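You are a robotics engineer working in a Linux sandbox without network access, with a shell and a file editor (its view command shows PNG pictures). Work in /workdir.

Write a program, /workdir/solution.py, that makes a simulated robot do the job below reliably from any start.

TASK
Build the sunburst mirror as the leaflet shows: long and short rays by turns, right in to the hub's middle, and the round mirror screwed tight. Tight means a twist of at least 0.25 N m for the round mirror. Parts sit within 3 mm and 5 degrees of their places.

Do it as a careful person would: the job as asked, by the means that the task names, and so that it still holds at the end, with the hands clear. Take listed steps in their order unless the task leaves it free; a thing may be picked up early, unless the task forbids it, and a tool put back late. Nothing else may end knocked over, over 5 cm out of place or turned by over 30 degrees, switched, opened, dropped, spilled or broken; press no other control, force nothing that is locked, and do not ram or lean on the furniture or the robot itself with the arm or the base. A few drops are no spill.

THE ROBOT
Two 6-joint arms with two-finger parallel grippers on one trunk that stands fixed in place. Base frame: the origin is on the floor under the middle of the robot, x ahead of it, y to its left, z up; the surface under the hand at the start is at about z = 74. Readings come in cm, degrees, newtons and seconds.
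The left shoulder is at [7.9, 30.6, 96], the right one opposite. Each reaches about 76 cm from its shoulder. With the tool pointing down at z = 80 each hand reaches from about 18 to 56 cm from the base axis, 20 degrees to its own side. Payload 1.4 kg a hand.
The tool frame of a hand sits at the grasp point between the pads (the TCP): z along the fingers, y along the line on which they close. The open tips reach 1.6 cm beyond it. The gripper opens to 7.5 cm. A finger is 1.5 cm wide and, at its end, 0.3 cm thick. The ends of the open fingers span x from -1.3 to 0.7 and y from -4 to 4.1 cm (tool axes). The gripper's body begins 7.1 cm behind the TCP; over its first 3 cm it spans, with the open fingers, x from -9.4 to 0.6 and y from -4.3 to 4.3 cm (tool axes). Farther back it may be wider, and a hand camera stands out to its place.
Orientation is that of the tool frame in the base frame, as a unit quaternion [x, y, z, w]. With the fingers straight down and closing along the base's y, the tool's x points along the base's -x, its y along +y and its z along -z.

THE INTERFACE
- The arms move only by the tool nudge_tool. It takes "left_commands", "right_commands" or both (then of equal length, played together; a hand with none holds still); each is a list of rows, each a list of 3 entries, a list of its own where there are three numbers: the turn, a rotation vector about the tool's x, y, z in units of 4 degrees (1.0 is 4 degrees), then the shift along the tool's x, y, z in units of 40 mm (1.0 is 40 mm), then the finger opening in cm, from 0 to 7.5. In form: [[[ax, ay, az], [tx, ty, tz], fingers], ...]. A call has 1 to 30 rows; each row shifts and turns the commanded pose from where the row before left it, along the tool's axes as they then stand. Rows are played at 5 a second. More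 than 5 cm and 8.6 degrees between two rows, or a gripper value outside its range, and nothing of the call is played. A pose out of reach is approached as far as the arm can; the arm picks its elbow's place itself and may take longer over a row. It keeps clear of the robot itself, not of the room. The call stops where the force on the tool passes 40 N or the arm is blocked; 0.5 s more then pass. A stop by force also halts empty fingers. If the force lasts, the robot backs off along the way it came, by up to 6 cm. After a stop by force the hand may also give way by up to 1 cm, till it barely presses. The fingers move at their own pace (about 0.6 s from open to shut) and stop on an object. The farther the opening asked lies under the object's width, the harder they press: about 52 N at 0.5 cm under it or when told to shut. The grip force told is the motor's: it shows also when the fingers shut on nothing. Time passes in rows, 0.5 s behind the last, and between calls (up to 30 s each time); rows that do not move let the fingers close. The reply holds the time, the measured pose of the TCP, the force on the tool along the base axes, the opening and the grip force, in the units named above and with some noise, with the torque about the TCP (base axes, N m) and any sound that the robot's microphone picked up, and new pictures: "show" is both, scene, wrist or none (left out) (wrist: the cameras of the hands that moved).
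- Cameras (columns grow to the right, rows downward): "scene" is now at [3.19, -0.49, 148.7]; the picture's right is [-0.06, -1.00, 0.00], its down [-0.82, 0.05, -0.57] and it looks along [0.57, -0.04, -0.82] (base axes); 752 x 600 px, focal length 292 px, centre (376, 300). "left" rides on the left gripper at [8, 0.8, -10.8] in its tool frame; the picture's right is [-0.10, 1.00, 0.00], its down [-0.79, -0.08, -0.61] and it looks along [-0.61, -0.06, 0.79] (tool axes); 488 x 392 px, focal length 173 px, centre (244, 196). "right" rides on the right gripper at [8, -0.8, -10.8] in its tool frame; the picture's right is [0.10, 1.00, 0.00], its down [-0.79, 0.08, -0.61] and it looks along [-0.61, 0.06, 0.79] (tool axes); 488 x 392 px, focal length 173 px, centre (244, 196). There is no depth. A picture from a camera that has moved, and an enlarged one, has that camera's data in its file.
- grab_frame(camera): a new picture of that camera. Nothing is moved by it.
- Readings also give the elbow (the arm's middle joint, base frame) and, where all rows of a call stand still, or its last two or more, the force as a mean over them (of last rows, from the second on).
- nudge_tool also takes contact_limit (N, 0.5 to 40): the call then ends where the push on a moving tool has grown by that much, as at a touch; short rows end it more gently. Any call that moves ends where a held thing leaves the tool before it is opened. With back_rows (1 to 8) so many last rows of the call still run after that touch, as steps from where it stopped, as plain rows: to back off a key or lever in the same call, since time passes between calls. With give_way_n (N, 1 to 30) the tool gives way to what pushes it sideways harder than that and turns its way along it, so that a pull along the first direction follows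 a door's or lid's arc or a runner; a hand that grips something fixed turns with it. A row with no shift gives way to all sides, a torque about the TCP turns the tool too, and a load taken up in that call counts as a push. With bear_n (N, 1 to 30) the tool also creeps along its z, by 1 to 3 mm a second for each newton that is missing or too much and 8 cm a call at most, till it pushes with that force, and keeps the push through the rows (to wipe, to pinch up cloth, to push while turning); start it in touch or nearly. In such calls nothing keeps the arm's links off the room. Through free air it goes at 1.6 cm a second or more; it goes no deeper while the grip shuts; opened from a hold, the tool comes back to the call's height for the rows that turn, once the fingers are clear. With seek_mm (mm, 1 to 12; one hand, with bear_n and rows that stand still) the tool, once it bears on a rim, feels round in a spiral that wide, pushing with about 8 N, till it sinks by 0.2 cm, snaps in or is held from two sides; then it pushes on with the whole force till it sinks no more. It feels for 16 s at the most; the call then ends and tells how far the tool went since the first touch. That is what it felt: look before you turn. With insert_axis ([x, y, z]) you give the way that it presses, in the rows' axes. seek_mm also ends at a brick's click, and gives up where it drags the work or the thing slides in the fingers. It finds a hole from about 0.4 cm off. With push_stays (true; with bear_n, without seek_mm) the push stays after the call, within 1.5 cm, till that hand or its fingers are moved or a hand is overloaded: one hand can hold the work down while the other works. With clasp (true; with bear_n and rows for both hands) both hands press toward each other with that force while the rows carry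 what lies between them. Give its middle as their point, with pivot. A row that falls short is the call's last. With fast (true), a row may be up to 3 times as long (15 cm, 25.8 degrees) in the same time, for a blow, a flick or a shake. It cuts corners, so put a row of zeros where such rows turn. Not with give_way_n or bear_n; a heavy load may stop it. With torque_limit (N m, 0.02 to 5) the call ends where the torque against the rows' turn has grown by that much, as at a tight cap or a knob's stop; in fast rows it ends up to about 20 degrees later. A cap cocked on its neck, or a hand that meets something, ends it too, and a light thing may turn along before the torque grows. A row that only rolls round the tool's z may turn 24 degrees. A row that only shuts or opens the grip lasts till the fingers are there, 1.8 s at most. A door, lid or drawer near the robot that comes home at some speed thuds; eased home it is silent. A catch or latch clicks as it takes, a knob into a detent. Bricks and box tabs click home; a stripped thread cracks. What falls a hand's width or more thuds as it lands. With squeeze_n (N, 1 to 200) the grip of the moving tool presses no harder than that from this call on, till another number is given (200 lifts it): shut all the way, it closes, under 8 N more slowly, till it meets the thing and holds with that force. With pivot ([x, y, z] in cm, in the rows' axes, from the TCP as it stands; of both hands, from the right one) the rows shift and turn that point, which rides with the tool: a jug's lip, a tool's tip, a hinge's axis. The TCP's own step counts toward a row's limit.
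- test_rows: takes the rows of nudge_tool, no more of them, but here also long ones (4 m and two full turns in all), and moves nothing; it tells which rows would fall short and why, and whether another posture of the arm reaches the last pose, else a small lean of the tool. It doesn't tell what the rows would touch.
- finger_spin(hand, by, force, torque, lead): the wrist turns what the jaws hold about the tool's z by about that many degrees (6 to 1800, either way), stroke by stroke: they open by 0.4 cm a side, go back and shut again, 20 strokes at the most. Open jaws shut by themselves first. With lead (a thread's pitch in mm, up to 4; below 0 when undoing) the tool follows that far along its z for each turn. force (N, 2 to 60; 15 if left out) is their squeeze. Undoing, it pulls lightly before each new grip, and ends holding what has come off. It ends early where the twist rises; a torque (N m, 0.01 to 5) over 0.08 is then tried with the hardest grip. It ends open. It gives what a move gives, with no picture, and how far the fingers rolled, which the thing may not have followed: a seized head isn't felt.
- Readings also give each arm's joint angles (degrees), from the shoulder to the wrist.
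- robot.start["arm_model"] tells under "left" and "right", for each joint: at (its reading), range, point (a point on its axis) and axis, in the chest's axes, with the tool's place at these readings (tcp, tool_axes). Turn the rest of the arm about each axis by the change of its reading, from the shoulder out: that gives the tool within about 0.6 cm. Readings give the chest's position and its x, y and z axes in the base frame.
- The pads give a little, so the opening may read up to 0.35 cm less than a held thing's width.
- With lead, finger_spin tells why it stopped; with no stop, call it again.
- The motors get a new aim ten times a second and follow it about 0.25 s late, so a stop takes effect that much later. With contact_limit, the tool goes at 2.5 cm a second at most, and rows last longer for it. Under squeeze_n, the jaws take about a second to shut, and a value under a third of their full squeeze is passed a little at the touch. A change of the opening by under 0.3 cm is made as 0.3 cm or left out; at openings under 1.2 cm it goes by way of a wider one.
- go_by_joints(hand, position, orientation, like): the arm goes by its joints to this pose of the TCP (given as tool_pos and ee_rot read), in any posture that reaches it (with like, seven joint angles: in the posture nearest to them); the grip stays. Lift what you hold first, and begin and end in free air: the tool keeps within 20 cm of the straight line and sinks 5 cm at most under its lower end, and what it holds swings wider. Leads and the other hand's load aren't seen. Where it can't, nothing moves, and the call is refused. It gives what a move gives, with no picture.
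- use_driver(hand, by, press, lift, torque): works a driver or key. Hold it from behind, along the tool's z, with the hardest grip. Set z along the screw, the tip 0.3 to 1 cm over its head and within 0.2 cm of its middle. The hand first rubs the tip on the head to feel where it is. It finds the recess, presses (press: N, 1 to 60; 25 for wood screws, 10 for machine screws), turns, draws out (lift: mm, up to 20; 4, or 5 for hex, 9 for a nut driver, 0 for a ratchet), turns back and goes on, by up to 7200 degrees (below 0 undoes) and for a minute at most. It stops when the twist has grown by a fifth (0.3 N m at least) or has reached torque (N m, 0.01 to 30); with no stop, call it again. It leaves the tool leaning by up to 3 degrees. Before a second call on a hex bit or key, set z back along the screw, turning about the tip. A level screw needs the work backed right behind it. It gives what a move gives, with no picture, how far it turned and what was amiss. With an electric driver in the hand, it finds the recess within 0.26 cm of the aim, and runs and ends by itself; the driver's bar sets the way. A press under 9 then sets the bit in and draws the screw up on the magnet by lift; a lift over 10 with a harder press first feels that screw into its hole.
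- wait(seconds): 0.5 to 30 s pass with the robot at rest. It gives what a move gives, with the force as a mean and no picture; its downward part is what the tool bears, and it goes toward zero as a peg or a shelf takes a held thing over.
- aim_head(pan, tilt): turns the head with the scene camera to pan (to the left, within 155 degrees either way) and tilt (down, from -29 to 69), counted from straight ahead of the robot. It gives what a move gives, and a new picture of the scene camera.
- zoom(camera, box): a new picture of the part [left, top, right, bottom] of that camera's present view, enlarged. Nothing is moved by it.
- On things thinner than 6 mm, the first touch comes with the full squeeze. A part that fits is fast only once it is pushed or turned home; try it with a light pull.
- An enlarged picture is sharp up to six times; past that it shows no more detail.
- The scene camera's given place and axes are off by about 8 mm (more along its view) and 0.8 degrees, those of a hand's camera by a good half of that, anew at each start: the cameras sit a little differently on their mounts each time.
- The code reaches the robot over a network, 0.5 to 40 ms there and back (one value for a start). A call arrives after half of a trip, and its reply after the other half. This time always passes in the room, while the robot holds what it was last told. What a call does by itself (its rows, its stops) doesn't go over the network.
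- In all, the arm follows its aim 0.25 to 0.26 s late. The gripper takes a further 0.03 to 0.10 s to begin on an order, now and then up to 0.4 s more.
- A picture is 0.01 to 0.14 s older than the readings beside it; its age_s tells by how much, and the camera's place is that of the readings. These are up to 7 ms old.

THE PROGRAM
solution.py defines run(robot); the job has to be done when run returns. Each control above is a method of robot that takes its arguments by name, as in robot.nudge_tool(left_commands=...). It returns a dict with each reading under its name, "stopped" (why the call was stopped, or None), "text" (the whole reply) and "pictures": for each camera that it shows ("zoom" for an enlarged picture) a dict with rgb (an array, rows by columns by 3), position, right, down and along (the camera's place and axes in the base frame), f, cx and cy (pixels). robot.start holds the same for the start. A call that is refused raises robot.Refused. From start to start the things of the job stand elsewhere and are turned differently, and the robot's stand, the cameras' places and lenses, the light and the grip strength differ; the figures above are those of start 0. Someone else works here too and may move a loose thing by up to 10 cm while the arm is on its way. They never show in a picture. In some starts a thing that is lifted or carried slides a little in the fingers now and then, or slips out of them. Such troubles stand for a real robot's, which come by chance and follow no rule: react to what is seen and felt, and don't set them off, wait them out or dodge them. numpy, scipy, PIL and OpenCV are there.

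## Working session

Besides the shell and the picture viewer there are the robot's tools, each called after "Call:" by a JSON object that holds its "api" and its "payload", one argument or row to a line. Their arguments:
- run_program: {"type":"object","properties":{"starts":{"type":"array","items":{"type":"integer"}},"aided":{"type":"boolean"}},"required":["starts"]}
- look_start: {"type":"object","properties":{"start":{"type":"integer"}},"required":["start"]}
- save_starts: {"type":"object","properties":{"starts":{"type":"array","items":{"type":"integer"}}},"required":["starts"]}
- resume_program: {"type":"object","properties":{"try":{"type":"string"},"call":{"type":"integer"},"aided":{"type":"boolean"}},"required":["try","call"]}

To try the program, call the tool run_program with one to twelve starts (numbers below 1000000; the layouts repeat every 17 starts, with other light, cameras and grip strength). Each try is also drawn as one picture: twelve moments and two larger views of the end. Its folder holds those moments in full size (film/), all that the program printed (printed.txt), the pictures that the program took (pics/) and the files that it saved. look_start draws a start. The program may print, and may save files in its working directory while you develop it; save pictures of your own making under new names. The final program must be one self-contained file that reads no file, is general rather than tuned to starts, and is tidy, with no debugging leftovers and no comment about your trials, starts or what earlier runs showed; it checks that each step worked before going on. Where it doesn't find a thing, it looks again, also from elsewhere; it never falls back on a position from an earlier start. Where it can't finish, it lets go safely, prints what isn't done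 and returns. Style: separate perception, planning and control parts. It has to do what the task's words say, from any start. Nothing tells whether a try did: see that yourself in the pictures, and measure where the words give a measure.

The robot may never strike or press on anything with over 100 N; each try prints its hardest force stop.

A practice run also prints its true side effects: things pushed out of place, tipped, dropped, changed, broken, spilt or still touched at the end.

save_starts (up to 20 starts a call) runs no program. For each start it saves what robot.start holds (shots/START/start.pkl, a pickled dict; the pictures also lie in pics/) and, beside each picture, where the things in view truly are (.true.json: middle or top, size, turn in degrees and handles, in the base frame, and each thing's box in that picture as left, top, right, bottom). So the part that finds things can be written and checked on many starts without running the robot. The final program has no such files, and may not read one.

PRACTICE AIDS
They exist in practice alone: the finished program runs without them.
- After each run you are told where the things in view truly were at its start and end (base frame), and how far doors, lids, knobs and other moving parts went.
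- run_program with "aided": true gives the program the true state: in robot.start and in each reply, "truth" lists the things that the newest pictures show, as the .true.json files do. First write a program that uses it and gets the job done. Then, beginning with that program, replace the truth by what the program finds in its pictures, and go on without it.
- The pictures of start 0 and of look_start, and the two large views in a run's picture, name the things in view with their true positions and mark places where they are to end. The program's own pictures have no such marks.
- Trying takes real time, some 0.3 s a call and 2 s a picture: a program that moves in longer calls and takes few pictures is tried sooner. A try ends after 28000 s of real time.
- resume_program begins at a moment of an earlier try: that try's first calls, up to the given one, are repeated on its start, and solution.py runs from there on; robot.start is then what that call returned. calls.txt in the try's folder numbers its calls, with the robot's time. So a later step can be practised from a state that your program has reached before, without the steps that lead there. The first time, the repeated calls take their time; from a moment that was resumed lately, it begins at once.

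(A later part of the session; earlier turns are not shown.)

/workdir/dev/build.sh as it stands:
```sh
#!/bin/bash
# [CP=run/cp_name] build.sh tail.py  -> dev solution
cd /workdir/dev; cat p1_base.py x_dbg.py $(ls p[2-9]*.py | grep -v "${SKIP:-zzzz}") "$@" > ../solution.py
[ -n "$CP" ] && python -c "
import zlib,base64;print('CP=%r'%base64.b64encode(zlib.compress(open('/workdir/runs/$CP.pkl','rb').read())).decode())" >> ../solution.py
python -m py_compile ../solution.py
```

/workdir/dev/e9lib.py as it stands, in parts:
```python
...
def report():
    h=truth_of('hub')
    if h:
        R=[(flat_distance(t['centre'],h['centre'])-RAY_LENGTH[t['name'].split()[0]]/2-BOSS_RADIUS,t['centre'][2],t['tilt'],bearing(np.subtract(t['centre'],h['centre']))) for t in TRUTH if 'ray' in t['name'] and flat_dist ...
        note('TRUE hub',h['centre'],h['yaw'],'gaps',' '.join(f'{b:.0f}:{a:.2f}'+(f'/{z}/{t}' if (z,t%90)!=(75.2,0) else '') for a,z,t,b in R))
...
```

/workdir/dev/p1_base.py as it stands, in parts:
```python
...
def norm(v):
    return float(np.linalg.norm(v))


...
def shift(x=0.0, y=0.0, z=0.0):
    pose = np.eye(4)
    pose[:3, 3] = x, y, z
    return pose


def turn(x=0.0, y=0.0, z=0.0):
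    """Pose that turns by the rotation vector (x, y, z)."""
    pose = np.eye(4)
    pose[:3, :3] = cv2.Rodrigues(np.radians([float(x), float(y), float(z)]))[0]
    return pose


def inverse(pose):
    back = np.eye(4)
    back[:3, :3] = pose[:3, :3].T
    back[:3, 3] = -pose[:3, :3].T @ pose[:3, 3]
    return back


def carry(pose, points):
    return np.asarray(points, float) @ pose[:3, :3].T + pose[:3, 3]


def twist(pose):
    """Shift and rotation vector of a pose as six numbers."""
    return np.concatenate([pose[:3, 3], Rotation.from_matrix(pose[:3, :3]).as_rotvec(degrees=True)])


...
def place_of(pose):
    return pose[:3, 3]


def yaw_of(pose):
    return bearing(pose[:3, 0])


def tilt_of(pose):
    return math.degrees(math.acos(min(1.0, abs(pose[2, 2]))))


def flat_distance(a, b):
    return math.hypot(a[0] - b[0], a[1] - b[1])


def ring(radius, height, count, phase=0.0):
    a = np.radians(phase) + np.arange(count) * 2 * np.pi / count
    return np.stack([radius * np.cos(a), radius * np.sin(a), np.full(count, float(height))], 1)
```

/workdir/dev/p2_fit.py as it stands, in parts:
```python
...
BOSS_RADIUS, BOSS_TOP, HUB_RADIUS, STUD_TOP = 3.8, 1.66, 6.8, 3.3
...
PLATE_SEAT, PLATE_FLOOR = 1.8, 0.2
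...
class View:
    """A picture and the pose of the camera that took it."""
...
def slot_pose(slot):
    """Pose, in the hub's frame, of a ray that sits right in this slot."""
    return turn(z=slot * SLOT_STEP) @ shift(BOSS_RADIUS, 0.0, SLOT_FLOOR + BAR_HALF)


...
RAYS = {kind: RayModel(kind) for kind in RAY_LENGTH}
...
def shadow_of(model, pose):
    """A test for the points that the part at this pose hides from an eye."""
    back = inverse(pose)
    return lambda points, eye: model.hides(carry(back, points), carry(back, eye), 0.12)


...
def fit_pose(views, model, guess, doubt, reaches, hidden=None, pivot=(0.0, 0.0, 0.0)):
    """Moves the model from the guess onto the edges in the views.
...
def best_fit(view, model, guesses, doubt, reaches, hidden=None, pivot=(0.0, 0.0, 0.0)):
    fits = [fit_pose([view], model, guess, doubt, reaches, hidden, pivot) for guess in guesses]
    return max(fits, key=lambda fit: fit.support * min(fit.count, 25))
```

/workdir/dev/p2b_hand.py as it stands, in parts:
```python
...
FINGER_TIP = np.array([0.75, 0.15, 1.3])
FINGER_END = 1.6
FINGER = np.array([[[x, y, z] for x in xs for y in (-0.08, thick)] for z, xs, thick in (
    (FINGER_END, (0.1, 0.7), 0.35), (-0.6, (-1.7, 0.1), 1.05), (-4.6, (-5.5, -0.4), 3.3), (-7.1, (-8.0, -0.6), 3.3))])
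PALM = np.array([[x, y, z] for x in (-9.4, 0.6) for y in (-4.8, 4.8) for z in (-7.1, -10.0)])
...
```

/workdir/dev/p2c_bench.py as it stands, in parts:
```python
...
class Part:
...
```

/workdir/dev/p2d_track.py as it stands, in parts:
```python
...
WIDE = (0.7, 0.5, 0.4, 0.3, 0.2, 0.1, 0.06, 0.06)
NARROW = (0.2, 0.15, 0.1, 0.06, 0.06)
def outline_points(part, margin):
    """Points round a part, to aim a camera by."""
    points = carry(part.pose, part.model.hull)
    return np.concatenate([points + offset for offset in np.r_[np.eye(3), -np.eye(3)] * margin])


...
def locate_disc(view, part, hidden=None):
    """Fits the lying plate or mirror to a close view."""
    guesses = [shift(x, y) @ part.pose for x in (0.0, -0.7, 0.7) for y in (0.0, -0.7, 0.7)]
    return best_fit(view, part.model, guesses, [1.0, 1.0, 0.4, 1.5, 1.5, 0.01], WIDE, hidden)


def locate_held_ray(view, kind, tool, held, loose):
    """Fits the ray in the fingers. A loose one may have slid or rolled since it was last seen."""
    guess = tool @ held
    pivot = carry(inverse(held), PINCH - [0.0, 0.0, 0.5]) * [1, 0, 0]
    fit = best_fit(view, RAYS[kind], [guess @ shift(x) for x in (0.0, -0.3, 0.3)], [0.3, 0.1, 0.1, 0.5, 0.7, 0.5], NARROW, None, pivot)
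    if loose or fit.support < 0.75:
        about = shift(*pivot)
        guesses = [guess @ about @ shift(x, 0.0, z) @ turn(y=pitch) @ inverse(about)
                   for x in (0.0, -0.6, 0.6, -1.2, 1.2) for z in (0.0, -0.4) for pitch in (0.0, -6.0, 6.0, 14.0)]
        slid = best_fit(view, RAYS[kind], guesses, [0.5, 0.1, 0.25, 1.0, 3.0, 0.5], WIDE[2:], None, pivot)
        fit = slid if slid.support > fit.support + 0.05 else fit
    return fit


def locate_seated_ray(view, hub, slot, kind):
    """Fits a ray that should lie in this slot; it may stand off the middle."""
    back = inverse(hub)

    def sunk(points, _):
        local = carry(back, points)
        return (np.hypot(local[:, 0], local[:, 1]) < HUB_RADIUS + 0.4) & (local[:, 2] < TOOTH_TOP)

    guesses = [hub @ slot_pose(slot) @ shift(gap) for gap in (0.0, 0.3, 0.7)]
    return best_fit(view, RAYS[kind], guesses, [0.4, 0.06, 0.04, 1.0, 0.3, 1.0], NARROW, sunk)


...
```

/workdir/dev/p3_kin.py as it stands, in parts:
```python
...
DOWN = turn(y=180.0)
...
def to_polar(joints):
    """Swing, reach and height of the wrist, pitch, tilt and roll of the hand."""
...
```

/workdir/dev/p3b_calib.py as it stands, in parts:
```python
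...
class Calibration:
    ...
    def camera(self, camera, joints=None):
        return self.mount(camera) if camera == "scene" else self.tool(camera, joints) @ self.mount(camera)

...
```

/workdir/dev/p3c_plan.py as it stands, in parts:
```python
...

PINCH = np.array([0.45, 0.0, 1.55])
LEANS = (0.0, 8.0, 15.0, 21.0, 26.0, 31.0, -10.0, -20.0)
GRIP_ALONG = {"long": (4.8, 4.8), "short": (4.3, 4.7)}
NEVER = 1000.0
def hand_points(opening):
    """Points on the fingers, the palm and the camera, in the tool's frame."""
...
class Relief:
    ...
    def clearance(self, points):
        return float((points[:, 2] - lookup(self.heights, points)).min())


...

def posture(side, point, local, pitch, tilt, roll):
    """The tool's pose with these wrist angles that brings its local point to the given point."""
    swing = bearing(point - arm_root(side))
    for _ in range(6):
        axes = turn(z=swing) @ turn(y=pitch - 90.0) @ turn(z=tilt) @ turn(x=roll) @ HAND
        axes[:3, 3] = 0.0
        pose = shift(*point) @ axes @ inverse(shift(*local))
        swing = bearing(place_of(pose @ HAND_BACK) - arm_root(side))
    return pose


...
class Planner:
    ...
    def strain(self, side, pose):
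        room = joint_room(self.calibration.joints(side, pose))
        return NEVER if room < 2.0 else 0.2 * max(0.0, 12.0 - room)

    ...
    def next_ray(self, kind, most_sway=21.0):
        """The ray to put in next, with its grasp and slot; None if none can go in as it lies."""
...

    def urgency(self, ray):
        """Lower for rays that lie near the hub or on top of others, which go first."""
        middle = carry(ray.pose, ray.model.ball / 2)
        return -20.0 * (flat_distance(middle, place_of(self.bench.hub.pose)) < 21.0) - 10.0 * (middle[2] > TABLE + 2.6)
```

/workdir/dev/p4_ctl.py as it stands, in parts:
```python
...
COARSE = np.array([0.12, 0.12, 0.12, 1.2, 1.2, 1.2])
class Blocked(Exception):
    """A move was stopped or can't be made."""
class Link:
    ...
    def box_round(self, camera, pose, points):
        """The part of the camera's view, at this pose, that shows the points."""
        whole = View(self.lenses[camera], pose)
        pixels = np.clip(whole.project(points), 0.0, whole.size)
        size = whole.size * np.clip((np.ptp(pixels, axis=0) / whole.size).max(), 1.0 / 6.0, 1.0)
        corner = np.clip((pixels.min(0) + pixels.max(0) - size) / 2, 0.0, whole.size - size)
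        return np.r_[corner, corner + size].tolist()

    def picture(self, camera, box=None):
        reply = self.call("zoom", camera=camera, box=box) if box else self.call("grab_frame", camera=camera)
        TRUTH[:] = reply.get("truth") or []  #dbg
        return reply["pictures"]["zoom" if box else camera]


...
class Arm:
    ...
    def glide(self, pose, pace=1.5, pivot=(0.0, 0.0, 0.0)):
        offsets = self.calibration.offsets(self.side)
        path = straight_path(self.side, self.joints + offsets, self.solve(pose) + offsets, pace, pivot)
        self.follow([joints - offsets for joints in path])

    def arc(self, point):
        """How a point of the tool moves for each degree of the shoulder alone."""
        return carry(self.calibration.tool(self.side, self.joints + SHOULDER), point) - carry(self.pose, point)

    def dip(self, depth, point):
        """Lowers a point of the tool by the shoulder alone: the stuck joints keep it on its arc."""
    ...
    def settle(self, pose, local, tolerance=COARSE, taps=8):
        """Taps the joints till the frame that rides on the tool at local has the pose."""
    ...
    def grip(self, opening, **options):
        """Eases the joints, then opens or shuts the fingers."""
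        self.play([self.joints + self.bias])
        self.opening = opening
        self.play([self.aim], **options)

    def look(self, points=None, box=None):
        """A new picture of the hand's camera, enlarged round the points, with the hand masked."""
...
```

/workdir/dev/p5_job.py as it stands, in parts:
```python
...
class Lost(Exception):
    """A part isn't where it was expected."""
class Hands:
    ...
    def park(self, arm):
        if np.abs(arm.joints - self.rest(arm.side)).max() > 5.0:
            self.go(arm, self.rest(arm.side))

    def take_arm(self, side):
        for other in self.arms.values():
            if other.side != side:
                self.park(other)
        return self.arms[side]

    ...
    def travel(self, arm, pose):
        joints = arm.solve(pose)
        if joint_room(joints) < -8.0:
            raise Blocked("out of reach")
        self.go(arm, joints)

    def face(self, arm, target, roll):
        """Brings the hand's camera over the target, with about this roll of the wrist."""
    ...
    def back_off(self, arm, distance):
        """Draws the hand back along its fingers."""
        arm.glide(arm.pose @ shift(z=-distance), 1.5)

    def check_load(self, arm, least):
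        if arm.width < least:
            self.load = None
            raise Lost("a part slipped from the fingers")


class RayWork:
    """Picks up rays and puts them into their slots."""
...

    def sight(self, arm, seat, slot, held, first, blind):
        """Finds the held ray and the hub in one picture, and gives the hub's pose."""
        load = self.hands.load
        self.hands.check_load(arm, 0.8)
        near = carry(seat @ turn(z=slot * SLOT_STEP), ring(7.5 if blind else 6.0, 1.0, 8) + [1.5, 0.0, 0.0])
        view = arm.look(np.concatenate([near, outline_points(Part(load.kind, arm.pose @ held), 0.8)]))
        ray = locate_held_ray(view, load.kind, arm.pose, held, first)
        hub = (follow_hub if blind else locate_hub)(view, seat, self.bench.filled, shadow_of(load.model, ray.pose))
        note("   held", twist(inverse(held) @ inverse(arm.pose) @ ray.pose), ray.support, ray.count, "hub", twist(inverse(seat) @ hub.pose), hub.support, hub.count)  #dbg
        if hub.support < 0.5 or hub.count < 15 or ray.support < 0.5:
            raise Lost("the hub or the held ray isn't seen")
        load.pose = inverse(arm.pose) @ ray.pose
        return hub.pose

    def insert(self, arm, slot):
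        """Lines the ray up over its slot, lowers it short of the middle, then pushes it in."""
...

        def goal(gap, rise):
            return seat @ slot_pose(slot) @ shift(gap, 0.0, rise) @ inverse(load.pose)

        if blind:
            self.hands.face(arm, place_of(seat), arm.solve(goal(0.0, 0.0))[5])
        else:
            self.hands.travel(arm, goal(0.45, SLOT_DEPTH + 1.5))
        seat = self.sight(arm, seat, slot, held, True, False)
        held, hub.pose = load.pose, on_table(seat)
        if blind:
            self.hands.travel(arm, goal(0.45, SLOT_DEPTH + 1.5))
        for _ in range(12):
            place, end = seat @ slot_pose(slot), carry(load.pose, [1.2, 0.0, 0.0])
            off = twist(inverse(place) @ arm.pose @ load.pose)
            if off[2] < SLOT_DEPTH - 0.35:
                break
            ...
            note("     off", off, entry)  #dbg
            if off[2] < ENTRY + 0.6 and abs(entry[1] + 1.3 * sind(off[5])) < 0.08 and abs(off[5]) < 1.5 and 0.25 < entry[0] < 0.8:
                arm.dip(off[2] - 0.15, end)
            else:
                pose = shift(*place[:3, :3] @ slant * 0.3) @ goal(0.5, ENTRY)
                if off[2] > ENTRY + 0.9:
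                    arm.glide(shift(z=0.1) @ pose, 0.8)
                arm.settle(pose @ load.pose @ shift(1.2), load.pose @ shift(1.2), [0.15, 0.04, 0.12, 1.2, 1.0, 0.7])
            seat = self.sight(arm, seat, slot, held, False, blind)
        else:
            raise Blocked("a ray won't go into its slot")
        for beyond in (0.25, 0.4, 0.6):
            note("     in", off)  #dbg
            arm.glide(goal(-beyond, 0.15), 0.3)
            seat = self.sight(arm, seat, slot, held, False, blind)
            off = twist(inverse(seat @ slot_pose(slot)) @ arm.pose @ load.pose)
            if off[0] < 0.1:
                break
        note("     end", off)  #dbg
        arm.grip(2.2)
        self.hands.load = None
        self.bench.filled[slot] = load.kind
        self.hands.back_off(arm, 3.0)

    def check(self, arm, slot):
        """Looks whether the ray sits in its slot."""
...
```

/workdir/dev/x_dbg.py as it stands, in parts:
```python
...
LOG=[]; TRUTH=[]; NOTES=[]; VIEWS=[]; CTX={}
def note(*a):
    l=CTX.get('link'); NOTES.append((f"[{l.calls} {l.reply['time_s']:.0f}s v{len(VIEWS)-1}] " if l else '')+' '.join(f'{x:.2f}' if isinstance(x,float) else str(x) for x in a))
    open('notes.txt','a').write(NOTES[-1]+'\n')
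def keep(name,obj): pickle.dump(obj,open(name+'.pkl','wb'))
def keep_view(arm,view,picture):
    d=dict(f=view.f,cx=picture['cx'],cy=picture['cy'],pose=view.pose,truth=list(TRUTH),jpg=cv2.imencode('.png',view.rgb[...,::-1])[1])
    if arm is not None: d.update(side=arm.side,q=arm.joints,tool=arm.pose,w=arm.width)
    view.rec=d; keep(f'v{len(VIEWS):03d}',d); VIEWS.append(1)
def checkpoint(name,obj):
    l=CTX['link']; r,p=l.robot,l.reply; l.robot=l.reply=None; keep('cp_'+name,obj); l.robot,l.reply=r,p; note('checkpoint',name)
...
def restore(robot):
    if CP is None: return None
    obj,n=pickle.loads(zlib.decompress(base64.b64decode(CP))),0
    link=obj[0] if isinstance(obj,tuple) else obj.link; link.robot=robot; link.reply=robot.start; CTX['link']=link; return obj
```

Call:
{"api": "resume_program", "payload": {
  "try": "017_start0",
  "call": 64,
  "aided": true
}}

```text
start 0: the program ran to its end; ended at 651 s after 424 calls; force stops 0; side effects: none; picture: runs/019_start0/film.png
truly, at the start (base frame, cm): slotted hub middle [42.0, -12.9, 75.6], turned 119.0 degrees; long ray middle [28.3, 27.4, 76.0], turned 77.0 degrees; short ray middle [23.0, -28.4, 75.0], turned 88.0 degrees; long ray middle [32.6, 26.4, 76.0], turned 77.0 degrees; short ray middle [31.6, -31.4, 76.0], turned -90.0 degrees; long ray middle [36.8, 25.4, 76.0], turned 77.0 degrees; short ray middle [36.0, -31.4, 76.0], turned -90.0 degrees; long ray middle [41.0, 24.4, 76.0], turned 77.0 degrees; short ray middle [40.3, -31.4, 76.0], turned -90.0 degrees; long ray middle [45.3, 23.5, 76.0], turned 77.0 degrees; short ray middle [44.7, -31.4, 76.0], turned -90.0 degrees; long ray middle [49.5, 22.5, 76.0], turned 77.0 degrees; short ray middle [49.0, -31.4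, 76.0], turned -90.0 degrees; long ray middle [53.7, 21.5, 76.0], turned 77.0 degrees; short ray middle [53.4, -31.4, 76.0], turned -90.0 degrees; pearl rimmed plate middle [28.7, -45.8, 75.5], turned 2.0 degrees
truly, at the end (base frame, cm): slotted hub middle [39.7, -6.0, 75.6], turned 120.0 degrees; long ray middle [43.4, 3.2, 75.2], turned 67.0 degrees; short ray middle [32.9, -1.4, 75.2], turned 146.0 degrees; long ray middle [32.5, -12.9, 75.2], turned -136.0 degrees; short ray middle [43.7, -13.1, 75.2], turned -61.0 degrees; long ray middle [34.8, 2.6, 75.2], turned 119.0 degrees; short ray middle [39.0, 2.9, 75.4], turned 93.0 degrees; long ray middle [29.9, -4.7, 75.2], turned 173.0 degrees; short ray middle [47.8, -7.3, 75.2], turned -10.0 degrees; long ray middle [49.2, -3.2, 75.2], turned 16.0 degrees; short ray middle [45.7, -0.5, 75.2], turned 42.0 degrees; long ray middle [40.5, -16.0, 75.2], turned -85.0 degrees; short ray middle [31.8, -8.4, 75.2], turned -163.0 degrees; long ray middle [47.8, -11.6, 75.2], turned -35.0 degrees; short ray middle [36.7, -13.6, 75.2], turned -111.0 degrees; pearl rimmed plate middle [28.7, -45.8, 75.5], turned 2.0 degrees
```

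```bash
cd /workdir/dev; grep -E "SLOT|off|  in|end|TRUE|check" ../runs/019_start0/notes.txt | sed 's/  */ /g; s/^\[[0-9]* [0-9]*s //; s/gaps.*//' | awk '{ if ($2=="SLOT") printf "\n%s %s %s ",$1,$3,$4; else if ($2=="off") printf "|"; else if ($2=="in") printf "i"; else if ($2=="TRUE") printf " %s%s %s",$4,$5,$7; else printf " %s",substr($0,index($0,$2),48)}'; echo; tail -1 ../runs/019_start0/notes.txt; grep checkpoint ../runs/019_start0/notes.txt; grep -A22 "SLOT 13" ../runs/019_start0/notes.txt | sed 's/  */ /g' | cut -c1-150
```

```text
v-1] 12 long |||i end [ 0.04 -0. 0.07 0.38 -0.18 0.23] check 0.92 [-0.02 -0.02 -0.03 0.23 0.28 0.36] 0. [40.1,-6.5, 120.00
v6] 4 long ||ii end [ 0.04 0.03 -0.09 -0.21 -0.83 -0.09] check 0.96 [-0. 0.02 -0.02 0.17 0.14 -0. ] 1.00  [40.1,-6.5, 120.00
v13] 0 long ||i end [ 0.06 -0.05 0.18 0.36 -0.51 0.04] check 0.89 [ 0.01 -0.02 -0.01 0.17 0.02 -0.1 ] 0 [40.1,-6.5, 119.00
v19] 2 long ||i end [ 0.05 0.03 0.22 -0.45 -0.16 0.34] check 0.88 [ 0.02 0. -0. 0.08 0. 0.12] 0.80 25 [40.1,-6.5, 119.00
v25] 10 long ||ii end [-0.01 0.01 0.14 -0.36 1.95 0.59] check 0.90 [-0.05 0.02 -0.02 -0.05 0.1 0.68] 0.9 [39.9,-6.4, 120.00
v32] 6 long |||iii end [ 0.17 0.03 0.04 0.48 -1.14 -0.3 ] check 0.88 [-0.05 -0.03 -0.02 0.35 0.22 -0.02] 0 [39.9,-6.2, 120.00
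v41] 8 long |||||||iii end [ 0.19 -0.01 0.25 -0.22 -1.71 0.07] check 0.88 [-0.07 0. -0.02 -0.85 0.16 -0.14] 0.9 [39.6,-6.0, 120.00 checkpoint long
v54] 7 short ||i end [ 0.02 -0.02 -0.08 -0.37 -0.19 -0.13] check 0.84 [-0.01 0.01 -0.01 -0.01 0.03 -0.78] 0 [39.6,-6.0, 120.00
v60] 13 short |||ii end [-0.14 -0.34 0.39 -0.79 -0.85 0.18] check 0.71 [ 0.32 0.02 0. 0. -0.01 1.28] 0.37 26 [39.6,-6.0, 120.00
v68] 9 short |||ii end [ 0.02 -0.01 -0.12 0.17 -0.59 -0.13] check 0.83 [-0.04 -0.04 -0.02 -0.03 0.12 0.05] 0 [39.6,-6.1, 120.00
v76] 11 short |||i end [ 0.04 0.03 -0.1 0.3 -0.11 0.11] check 0.77 [-0.03 0.01 -0.01 0.02 0.07 -0.07] 0. [39.6,-6.1, 120.00
v83] 1 short |||i end [-0.18 0.06 -0.03 0.09 -0.06 0.05] check 0.74 [-0.01 -0.01 -0.01 0.06 0.06 0.01] 0. [39.6,-6.1, 120.00
v90] 3 short |||i end [-0.06 -0.03 0.23 0.07 0. -0.01] check 0.81 [ 0.02 0. -0.01 -0.06 0.01 -0.37] 0.7 [39.6,-6.1, 120.00
v97] 5 short |||iii end [ 0.17 0.02 0.29 -0.48 -1.04 -0.55] check 0.83 [-0.02 0.01 -0.01 -0.03 0.02 0.11] 0. [39.7,-6.0, 120.00 checkpoint short [39.7,-6.0, 120.00
[488 651s v106] TRUE hub [39.7, -6.0, 75.6] 120.00 gaps 68:0.02 146:0.01 -136:0.07 -61:-0.05 120:-0.00 94:0.73/75.4/45 172:-0.01 -9:0.00 16:0.00 43:-0.06 -85:0.13 -163:0.06 -35:-0.05 -112:-0.03
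[272 373s v54] checkpoint long
[485 644s v106] checkpoint short
[294 408s v60] SLOT 13 short
[296 411s v61] ray ('right', False, 0.0) 0.00 3.60 [ 0.19 0.23 -0.17 0.9 0.22 0.18] 0.86 68
[299 415s v61] width 1.09 [ 0. 0.09 -0.17 -0.22 -0.26 -0.11]
[303 424s v62] held [-0.69 0.07 -0.62 -0.29 -6.94 -0.4 ] 0.95 40 hub [ 0.3 -0.01 0.04 0.07 -0.14 0.45] 0.80 247
[303 424s v62] off [-0.36 -0.03 1.62 -0.07 -7.48 -1.13] [-0.65 0.27 0.74]
[312 432s v63] held [-0.35 -0. 0.02 -0.04 -0. -0.04] 0.93 43 hub [-0.15 -0.04 0.1 -0.09 -0.04 -0.23] 0.78 202
[312 432s v63] off [-0.01 0.04 0.53 -3.26 -3.45 0.76] [ 0.07 -0.03 0.74]
[321 440s v64] held [-0.28 -0.02 0.02 -0.08 0.03 0.1 ] 0.86 38 hub [ 0.01 0.03 -0. 0.07 0.08 -0.03] 0.77 230
[321 440s v64] off [ 0.68 -0.09 1.04 -4.24 -3.09 0.7 ] [0.57 0.01 0.74]
[323 441s v65] held [-0.26 -0.01 -0.01 0.04 -0. -0.02] 0.80 36 hub [ 0. 0.06 -0.05 0.1 -0.04 0.04] 0.77 214
[323 441s v65] in [ 0.49 0.09 0.16 -3.45 -2.32 0.59]
[325 444s v66] held [ 0.05 0. -0.01 0.1 -0.08 -0.11] 0.80 35 hub [-0.11 0.03 0.03 0.24 -0.1 -0.09] 0.78 236
[325 444s v66] in [ 0.48 -0.23 0.39 -0.66 -0.59 -0.04]
[327 446s v67] held [-0.28 0. -0.02 0.1 -0.05 -0.14] 0.82 37 hub [-0.03 -0.06 0.06 -0.16 0.01 -0.12] 0.80 242
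[327 446s v67] end [-0.14 -0.34 0.39 -0.79 -0.85 0.18]
[332 451s v68] check 0.71 [ 0.32 0.02 0. 0. -0.01 1.28] 0.37 26
[332 451s v68] TRUE hub [39.6, -6.0, 75.6] 120.00 gaps 68:-0.08 -136:0.07 -60:-0.00 119:-0.05 94:0.62/75.4/45 172:-0.01 16:0.10 -85:0.14 -34:0.03
[332 451s v68] SLOT 9 short
[335 460s v69] ray ('right', False, 8.0) 0.00 3.60 [ 0.31 0.4 -0.26 1.78 -0.52 -0.12] 0.81 63
[339 465s v69] width 1.09 [ 0.14 0.01 -0.07 -0.15 -0.06 -0.09]
[342 471s v70] held [-0.22 0.01 -0.02 0.01 -0.35 0.15] 0.98 42 hub [ 0.22 0.09 -0.05 -0.15 -0.18 0.47] 0.80 283
[342 471s v70] off [ 0.46 0.01 2.36 -0.19 -0.27 -0.11] [-0.12 -0.41 0.74]
[350 478s v71] held [ 0.04 -0.01 -0.05 -0. -0.33 0.2 ] 1.00 40 hub [-0.17 -0.06 0.03 -0.16 -0.04 -0.3 ] 0.83 283
```

```bash
cd /workdir/dev; python - <<'E'
s=open('p2d_track.py').read()
a=s.index('def locate_held_ray'); b=s.index('def locate_seated_ray')
s=s[:a]+'''def locate_held_ray(view, kind, tool, held):
    """Fits the ray in the fingers; where it doesn't fit as it was taken, it may have slid."""
    guess = tool @ held
    pivot = carry(inverse(held), PINCH - [0.0, 0.0, 0.5]) * [1, 0, 0]
    guesses = [guess @ shift(x) for x in (0.0, -0.3, 0.3)]
    fit = best_fit(view, RAYS[kind], guesses, [0.3, 0.1, 0.1, 0.5, 0.7, 0.5], NARROW, None, pivot)
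    if fit.support < 0.72:
        about = shift(*pivot)
        guesses = [guess @ about @ shift(x, 0.0, z) @ turn(y=pitch) @ inverse(about)
                   for x in (0.0, -0.6, 0.6, -1.2, 1.2) for z in (0.0, -0.4) for pitch in (0.0, -6.0, 6.0, 14.0)]
        slid = best_fit(view, RAYS[kind], guesses, [0.5, 0.1, 0.25, 1.0, 3.0, 0.5], WIDE[2:], None, pivot)
        fit = slid if slid.support > fit.support + 0.15 else fit
    return fit


def locate_held_disc(view, model, tool, held):
    """Fits the plate or the mirror in the fingers."""
    doubt = [0.3, 0.3, 0.2, 1.5, 1.5, 0.01]
    fit = fit_pose([view], model, tool @ held, doubt, (0.4, 0.3) + NARROW)
    if fit.support < 0.75:
        guesses = [tool @ shift(x, 0.0, z) @ shift(*PINCH) @ turn(y=pitch) @ shift(*-PINCH) @ held
                   for x in (0.0, -0.6, 0.6) for z in (0.0, 0.5) for pitch in (0.0, -7.0, 7.0)]
        fit = best_fit(view, model, guesses + [fit.pose], [0.5, 0.5, 0.3, 3.0, 3.0, 0.01], WIDE[1:])
    return fit


'''+s[b:]
open('p2d_track.py','w').write(s)
s=open('p3c_plan.py').read().replace("PINCH = np.array([0.45, 0.0, 1.55])\n","")
s=s.replace('''def posture(''','''def plate_hold(sense, lean):
    """The tool's pose in the frame of the plate, with one finger inside its rim."""
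    return shift(6.1, 0.0, 0.6) @ turn(z=90.0 * sense) @ DOWN @ turn(y=-lean) @ shift(*-PINCH)


MIRROR_HOLD = shift(z=0.45) @ DOWN @ shift(z=-FINGER_END)


def posture(''')
s=s.replace('''    def urgency(''','''    def best_yaw(self, side, place, hold, opening, without=()):
        """The cost and the yaw of a round part at this place that suit the hold best."""
        relief, hand, options = self.relief(without, 0.5), hand_points(opening), [(NEVER, 0.0)]
        for yaw in range(0, 360, 10):
            tool = shift(*place) @ turn(z=yaw) @ hold
            joints = self.calibration.joints(side, tool)
            if self.strain(side, tool) < NEVER and relief.clearance(carry(tool, hand)) > 0.0:
                options.append((self.strain(side, shift(z=2.0) @ tool) + to_polar(joints)[1] / 20.0 + abs(joints[5]) / 100.0, yaw))
        return min(options)

    def urgency(''')
open('p3c_plan.py','w').write(s)
s=open('p2b_hand.py').read().replace("FINGER_END = 1.6\n","FINGER_END = 1.6\nPINCH = np.array([0.45, 0.0, 1.55])\n"); open('p2b_hand.py','w').write(s)

s=open('p5_job.py').read()
s=s.replace("def sight(self, arm, seat, slot, held, first, blind)","def sight(self, arm, seat, slot, held, blind)").replace("arm.pose, held, first)","arm.pose, held)").replace("held, True, False)","held, False)").replace("held, False, blind)","held, blind)")
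a=s.index('        for beyond in (0.25'); b=s.index('        arm.grip(2.2)')
s=s[:a]+'''        for beyond in (0.3, 0.45):
            note("     in", off)  #dbg
            arm.glide(goal(-beyond, 0.1), 0.3)
            off = twist(inverse(seat @ slot_pose(slot)) @ arm.pose @ load.pose)
            if off[0] < 0.22:
                break
        note("     end", off)  #dbg
'''+s[b:]
s+='''

class DiscWork:
    """Puts the plate and the mirror on the stud."""

    def __init__(self, hands):
        self.hands, self.bench, self.planner = hands, hands.bench, hands.planner

    def pick(self, part, side, hold, opening, least):
        arm = self.hands.take_arm(side)
        yaw = self.planner.best_yaw(side, place_of(part.pose), hold, opening, [part])[1]
        for _ in range(3):
            arm.opening = opening
            self.hands.travel(arm, shift(z=4.0) @ shift(*place_of(part.pose)) @ turn(z=yaw) @ hold)
            fit = locate_disc(arm.look(outline_points(part, 1.5)), part)
            note(part.kind, yaw, twist(inverse(part.pose) @ fit.pose), fit.support, fit.count)  #dbg
            if fit.support < 0.5 or fit.count < 25:
                raise Lost(f"the {part.kind} isn't where it was seen")
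            moved, part.pose = flat_distance(place_of(part.pose), place_of(fit.pose)), shift(*place_of(fit.pose))
            if moved < 0.6:
                break
        pose = part.pose @ turn(z=yaw) @ hold
        arm.glide(pose, 1.0)
        arm.settle(pose @ shift(*PINCH), shift(*PINCH), COARSE * 0.7)
        arm.grip(0.0)
        note("  width", arm.width, twist(inverse(pose) @ arm.pose))  #dbg
        self.bench.loose.remove(part)
        self.hands.load = Part(part.kind, inverse(hold))
        self.hands.check_load(arm, least)
        arm.glide(shift(z=2.5) @ arm.pose, 1.0)
        return arm

    def sight(self, arm, seat, held, blind):
        load = self.hands.load
        view = arm.look(np.concatenate([carry(seat, ring(11.0, 1.8, 12)), outline_points(Part(load.kind, arm.pose @ held), 0.8)]))
        disc = locate_held_disc(view, load.model, arm.pose, held)
        covers = [shadow_of(load.model, disc.pose)] + [shadow_of(p.model, seat @ shift(z=PLATE_SEAT)) for p in self.bench.stacked]
        hub = (follow_hub if blind else locate_hub)(view, seat, self.bench.filled, lambda p, e: np.any([c(p, e) for c in covers], 0))
        note("   held", twist(inverse(held) @ inverse(arm.pose) @ disc.pose), disc.support, disc.count, "hub", twist(inverse(seat) @ hub.pose), hub.support, hub.count)  #dbg
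        load.pose = inverse(arm.pose) @ disc.pose
        return hub.pose

    def thread(self, arm, hold):
        """Lines the held part up over the stud and lowers it till the stud is in its hole."""
        load, seat = self.hands.load, self.bench.hub.pose
        yaw = self.planner.best_yaw(arm.side, carry(seat, [0, 0, STUD_TOP]), hold, arm.width)[1]

        def goal(height):
            return seat @ shift(z=height) @ turn(z=yaw - yaw_of(seat)) @ inverse(load.pose)

        self.hands.travel(arm, goal(STUD_TOP + 1.5))
        held = load.pose
        seat = self.sight(arm, seat, held, False)
        for _ in range(12):
            end = place_of(load.pose)
            off = carry(inverse(seat) @ arm.pose, end) - [0.0, 0.0, STUD_TOP]
            slant = arm.arc(end) @ seat[:3, :3]
            slant /= slant[2]
            entry = off - slant * (off[2] + 0.1)
            note("     off", off, entry, tilt_of(inverse(seat) @ arm.pose @ load.pose))  #dbg
            if off[2] < -0.25:
                break
            if off[2] < 0.5 and norm(entry[:2]) < 0.1:
                arm.dip(off[2] + 0.5, end)
            else:
                pose = shift(*seat[:3, :3] @ slant * 0.35) @ goal(STUD_TOP - 0.1)
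                if off[2] > 0.9:
                    arm.glide(shift(z=0.1) @ pose, 0.8)
                arm.settle(pose @ load.pose, load.pose, [0.05, 0.05, 0.12, 1.0, 1.0, 3.0])
            seat = self.sight(arm, seat, held, True)
        else:
            raise Blocked(f"the {load.kind} won't go over the stud")
        return seat, goal
'''
open('p5_job.py','w').write(s)
E
cat > e10.py <<'E'
def rep2():
    note('TRUE',[(t['name'],t['centre'],t['yaw'],t['tilt']) for t in TRUTH if 'ray' not in t['name'] and 'leaf' not in t['name']]); report()
def scene(H,r=17):
    cal=H.calibration; p=H.link.picture('scene',H.link.box_round('scene',cal.camera('scene'),carry(H.bench.hub.pose,ring(r,1,12)))); keep_view(None,View(p,cal.camera('scene')),p); rep2()
def run(robot):
    H=restore(robot); W=RayWork(H); D=DiscWork(H); b=H.bench
    try:
        arm=H.take_arm('right'); del b.filled[13]; b.loose.append(Part('short',b.hub.pose@slot_pose(13)@shift(.6,0,.25)@turn(x=45)))
        ray,g,slot=H.planner.next_ray('short'); arm=W.pick(ray,g); W.insert(arm,slot); W.check(arm,slot); report(); checkpoint('rays',H)
        plate=[p for p in b.loose if p.kind=='plate'][0]; hold=plate_hold(1,0)
        arm=D.pick(plate,'right',hold,3.2,.6); seat,goal=D.thread(arm,hold); rep2()
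        arm.glide(goal(PLATE_SEAT+.05),.3); seat=D.sight(arm,seat,H.load.pose,True); note('down',twist(inverse(seat)@arm.pose@H.load.pose)); arm.grip(2.6); H.load=None
        b.stacked.append(Part('plate',b.hub.pose@shift(z=PLATE_SEAT))); H.back_off(arm,3); H.face(arm,place_of(b.hub.pose),arm.joints[5]); arm.look(outline_points(b.hub,2)); H.park(arm); scene(H); checkpoint('plate',H)
        m=[p for p in b.loose if p.kind=='mirror'][0]; arm=D.pick(m,'left',MIRROR_HOLD,7.2,4.5); checkpoint('mirror',H); seat,goal=D.thread(arm,MIRROR_HOLD); scene(H); checkpoint('on',H)
    finally: keep('log',LOG)
E
CP=019_start0/cp_short ./build.sh e9lib.py e10.py
```

```text
(no output)
```

Call:
{"api": "resume_program", "payload": {
  "try": "019_start0",
  "call": 485,
  "aided": true
}}

```text
start 0: the program crashed; ended at 644 s after 0 calls; force stops 0; side effects: none; picture: runs/020_start0/film.png
truly, at the start (base frame, cm): slotted hub middle [42.0, -12.9, 75.6], turned 119.0 degrees; long ray middle [28.3, 27.4, 76.0], turned 77.0 degrees; short ray middle [23.0, -28.4, 75.0], turned 88.0 degrees; long ray middle [32.6, 26.4, 76.0], turned 77.0 degrees; short ray middle [31.6, -31.4, 76.0], turned -90.0 degrees; long ray middle [36.8, 25.4, 76.0], turned 77.0 degrees; short ray middle [36.0, -31.4, 76.0], turned -90.0 degrees; long ray middle [41.0, 24.4, 76.0], turned 77.0 degrees; short ray middle [40.3, -31.4, 76.0], turned -90.0 degrees; long ray middle [45.3, 23.5, 76.0], turned 77.0 degrees; short ray middle [44.7, -31.4, 76.0], turned -90.0 degrees; long ray middle [49.5, 22.5, 76.0], turned 77.0 degrees; short ray middle [49.0, -31.4, 76.0], turned -90.0 degrees; long ray middle [53.7, 21.5, 76.0], turned 77.0 degrees; short ray middle [53.4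, -31.4, 76.0], turned -90.0 degrees; pearl rimmed plate middle [28.7, -45.8, 75.5], turned 2.0 degrees
truly, at the end (base frame, cm): slotted hub middle [39.7, -6.0, 75.6], turned 120.0 degrees; long ray middle [43.4, 3.2, 75.2], turned 67.0 degrees; short ray middle [32.9, -1.4, 75.2], turned 146.0 degrees; long ray middle [32.5, -12.9, 75.2], turned -136.0 degrees; short ray middle [43.7, -13.1, 75.2], turned -61.0 degrees; long ray middle [34.8, 2.6, 75.2], turned 119.0 degrees; short ray middle [39.0, 2.9, 75.4], turned 93.0 degrees; long ray middle [29.9, -4.7, 75.2], turned 173.0 degrees; short ray middle [47.8, -7.3, 75.2], turned -10.0 degrees; long ray middle [49.2, -3.2, 75.2], turned 16.0 degrees; short ray middle [45.7, -0.5, 75.2], turned 42.0 degrees; long ray middle [40.5, -16.0, 75.2], turned -85.0 degrees; short ray middle [31.8, -8.4, 75.2], turned -163.0 degrees; long ray middle [47.8, -11.6, 75.2], turned -35.0 degrees; short ray middle [36.7, -13.6, 75.2], turned -111.0 degrees; pearl rimmed plate middle [28.7, -45.8, 75.5], turned 2.0 degrees
Traceback (most recent call last):
  File "solution.py", line 1602, in run
    ray,g,slot=H.planner.next_ray('short'); arm=W.pick(ray,g); W.insert(arm,slot); W.check(arm,slot); report(); checkpoint('rays',H)
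    ^^^^^^^^^^
TypeError: cannot unpack non-iterable NoneType object
```

```bash
cd /workdir/dev; cat ../runs/020_start0/notes.txt | sed 's/  */ /g' | cut -c1-230
```

```text
cat: ../runs/020_start0/notes.txt: No such file or directory
```

```bash
cd /workdir; ls; ls dev; wc -l dev/p*.py dev/e9lib.py dev/e10.py dev/x_dbg.py; ls runs | tail -20
```

```text
__pycache__
dev
pics
runs
shots
solution.py
start0
build.sh
dbg.py
e1.py
e10.py
e2.py
e3.py
e4.py
e5.py
e6.py
e7.py
e7lib.py
e8.py
e9.py
e9lib.py
env.py
kin0.py
kin1.py
lib0.py
meas_hub.py
mont.py
p1_base.py
p2_fit.py
p2b_hand.py
p2c_bench.py
p2d_track.py
p3_kin.py
p3b_calib.py
p3c_plan.py
p4_ctl.py
p5_job.py
plot.py
t1.py
t10.py
t11.py
t12.py
t13.py
t14.py
t15.py
t16.py
t17.py
t18.py
t19.py
t2.py
t20.py
t21.py
t22.py
t23.py
t3.py
t4.py
t5.py
t6.py
t7.py
t8.py
t9.py
v.py
x_ctl0.py
x_dbg.py
  101 dev/p1_base.py
  344 dev/p2_fit.py
   87 dev/p2b_hand.py
   60 dev/p2c_bench.py
   84 dev/p2d_track.py
  121 dev/p3_kin.py
   81 dev/p3b_calib.py
  194 dev/p3c_plan.py
  196 dev/p4_ctl.py
  251 dev/p5_job.py
   20 dev/plot.py
   54 dev/e9lib.py
   15 dev/e10.py
   20 dev/x_dbg.py
 1628 total
005_start0
006_start11
007_start11
008_start11
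009_start17
009_start18
009_start19
009_start27
010_start0
010_start17
011_start0
012_start0
013_start0
014_start0
015_start0
016_start0
017_start0
018_start0
019_start0
020_start0
```

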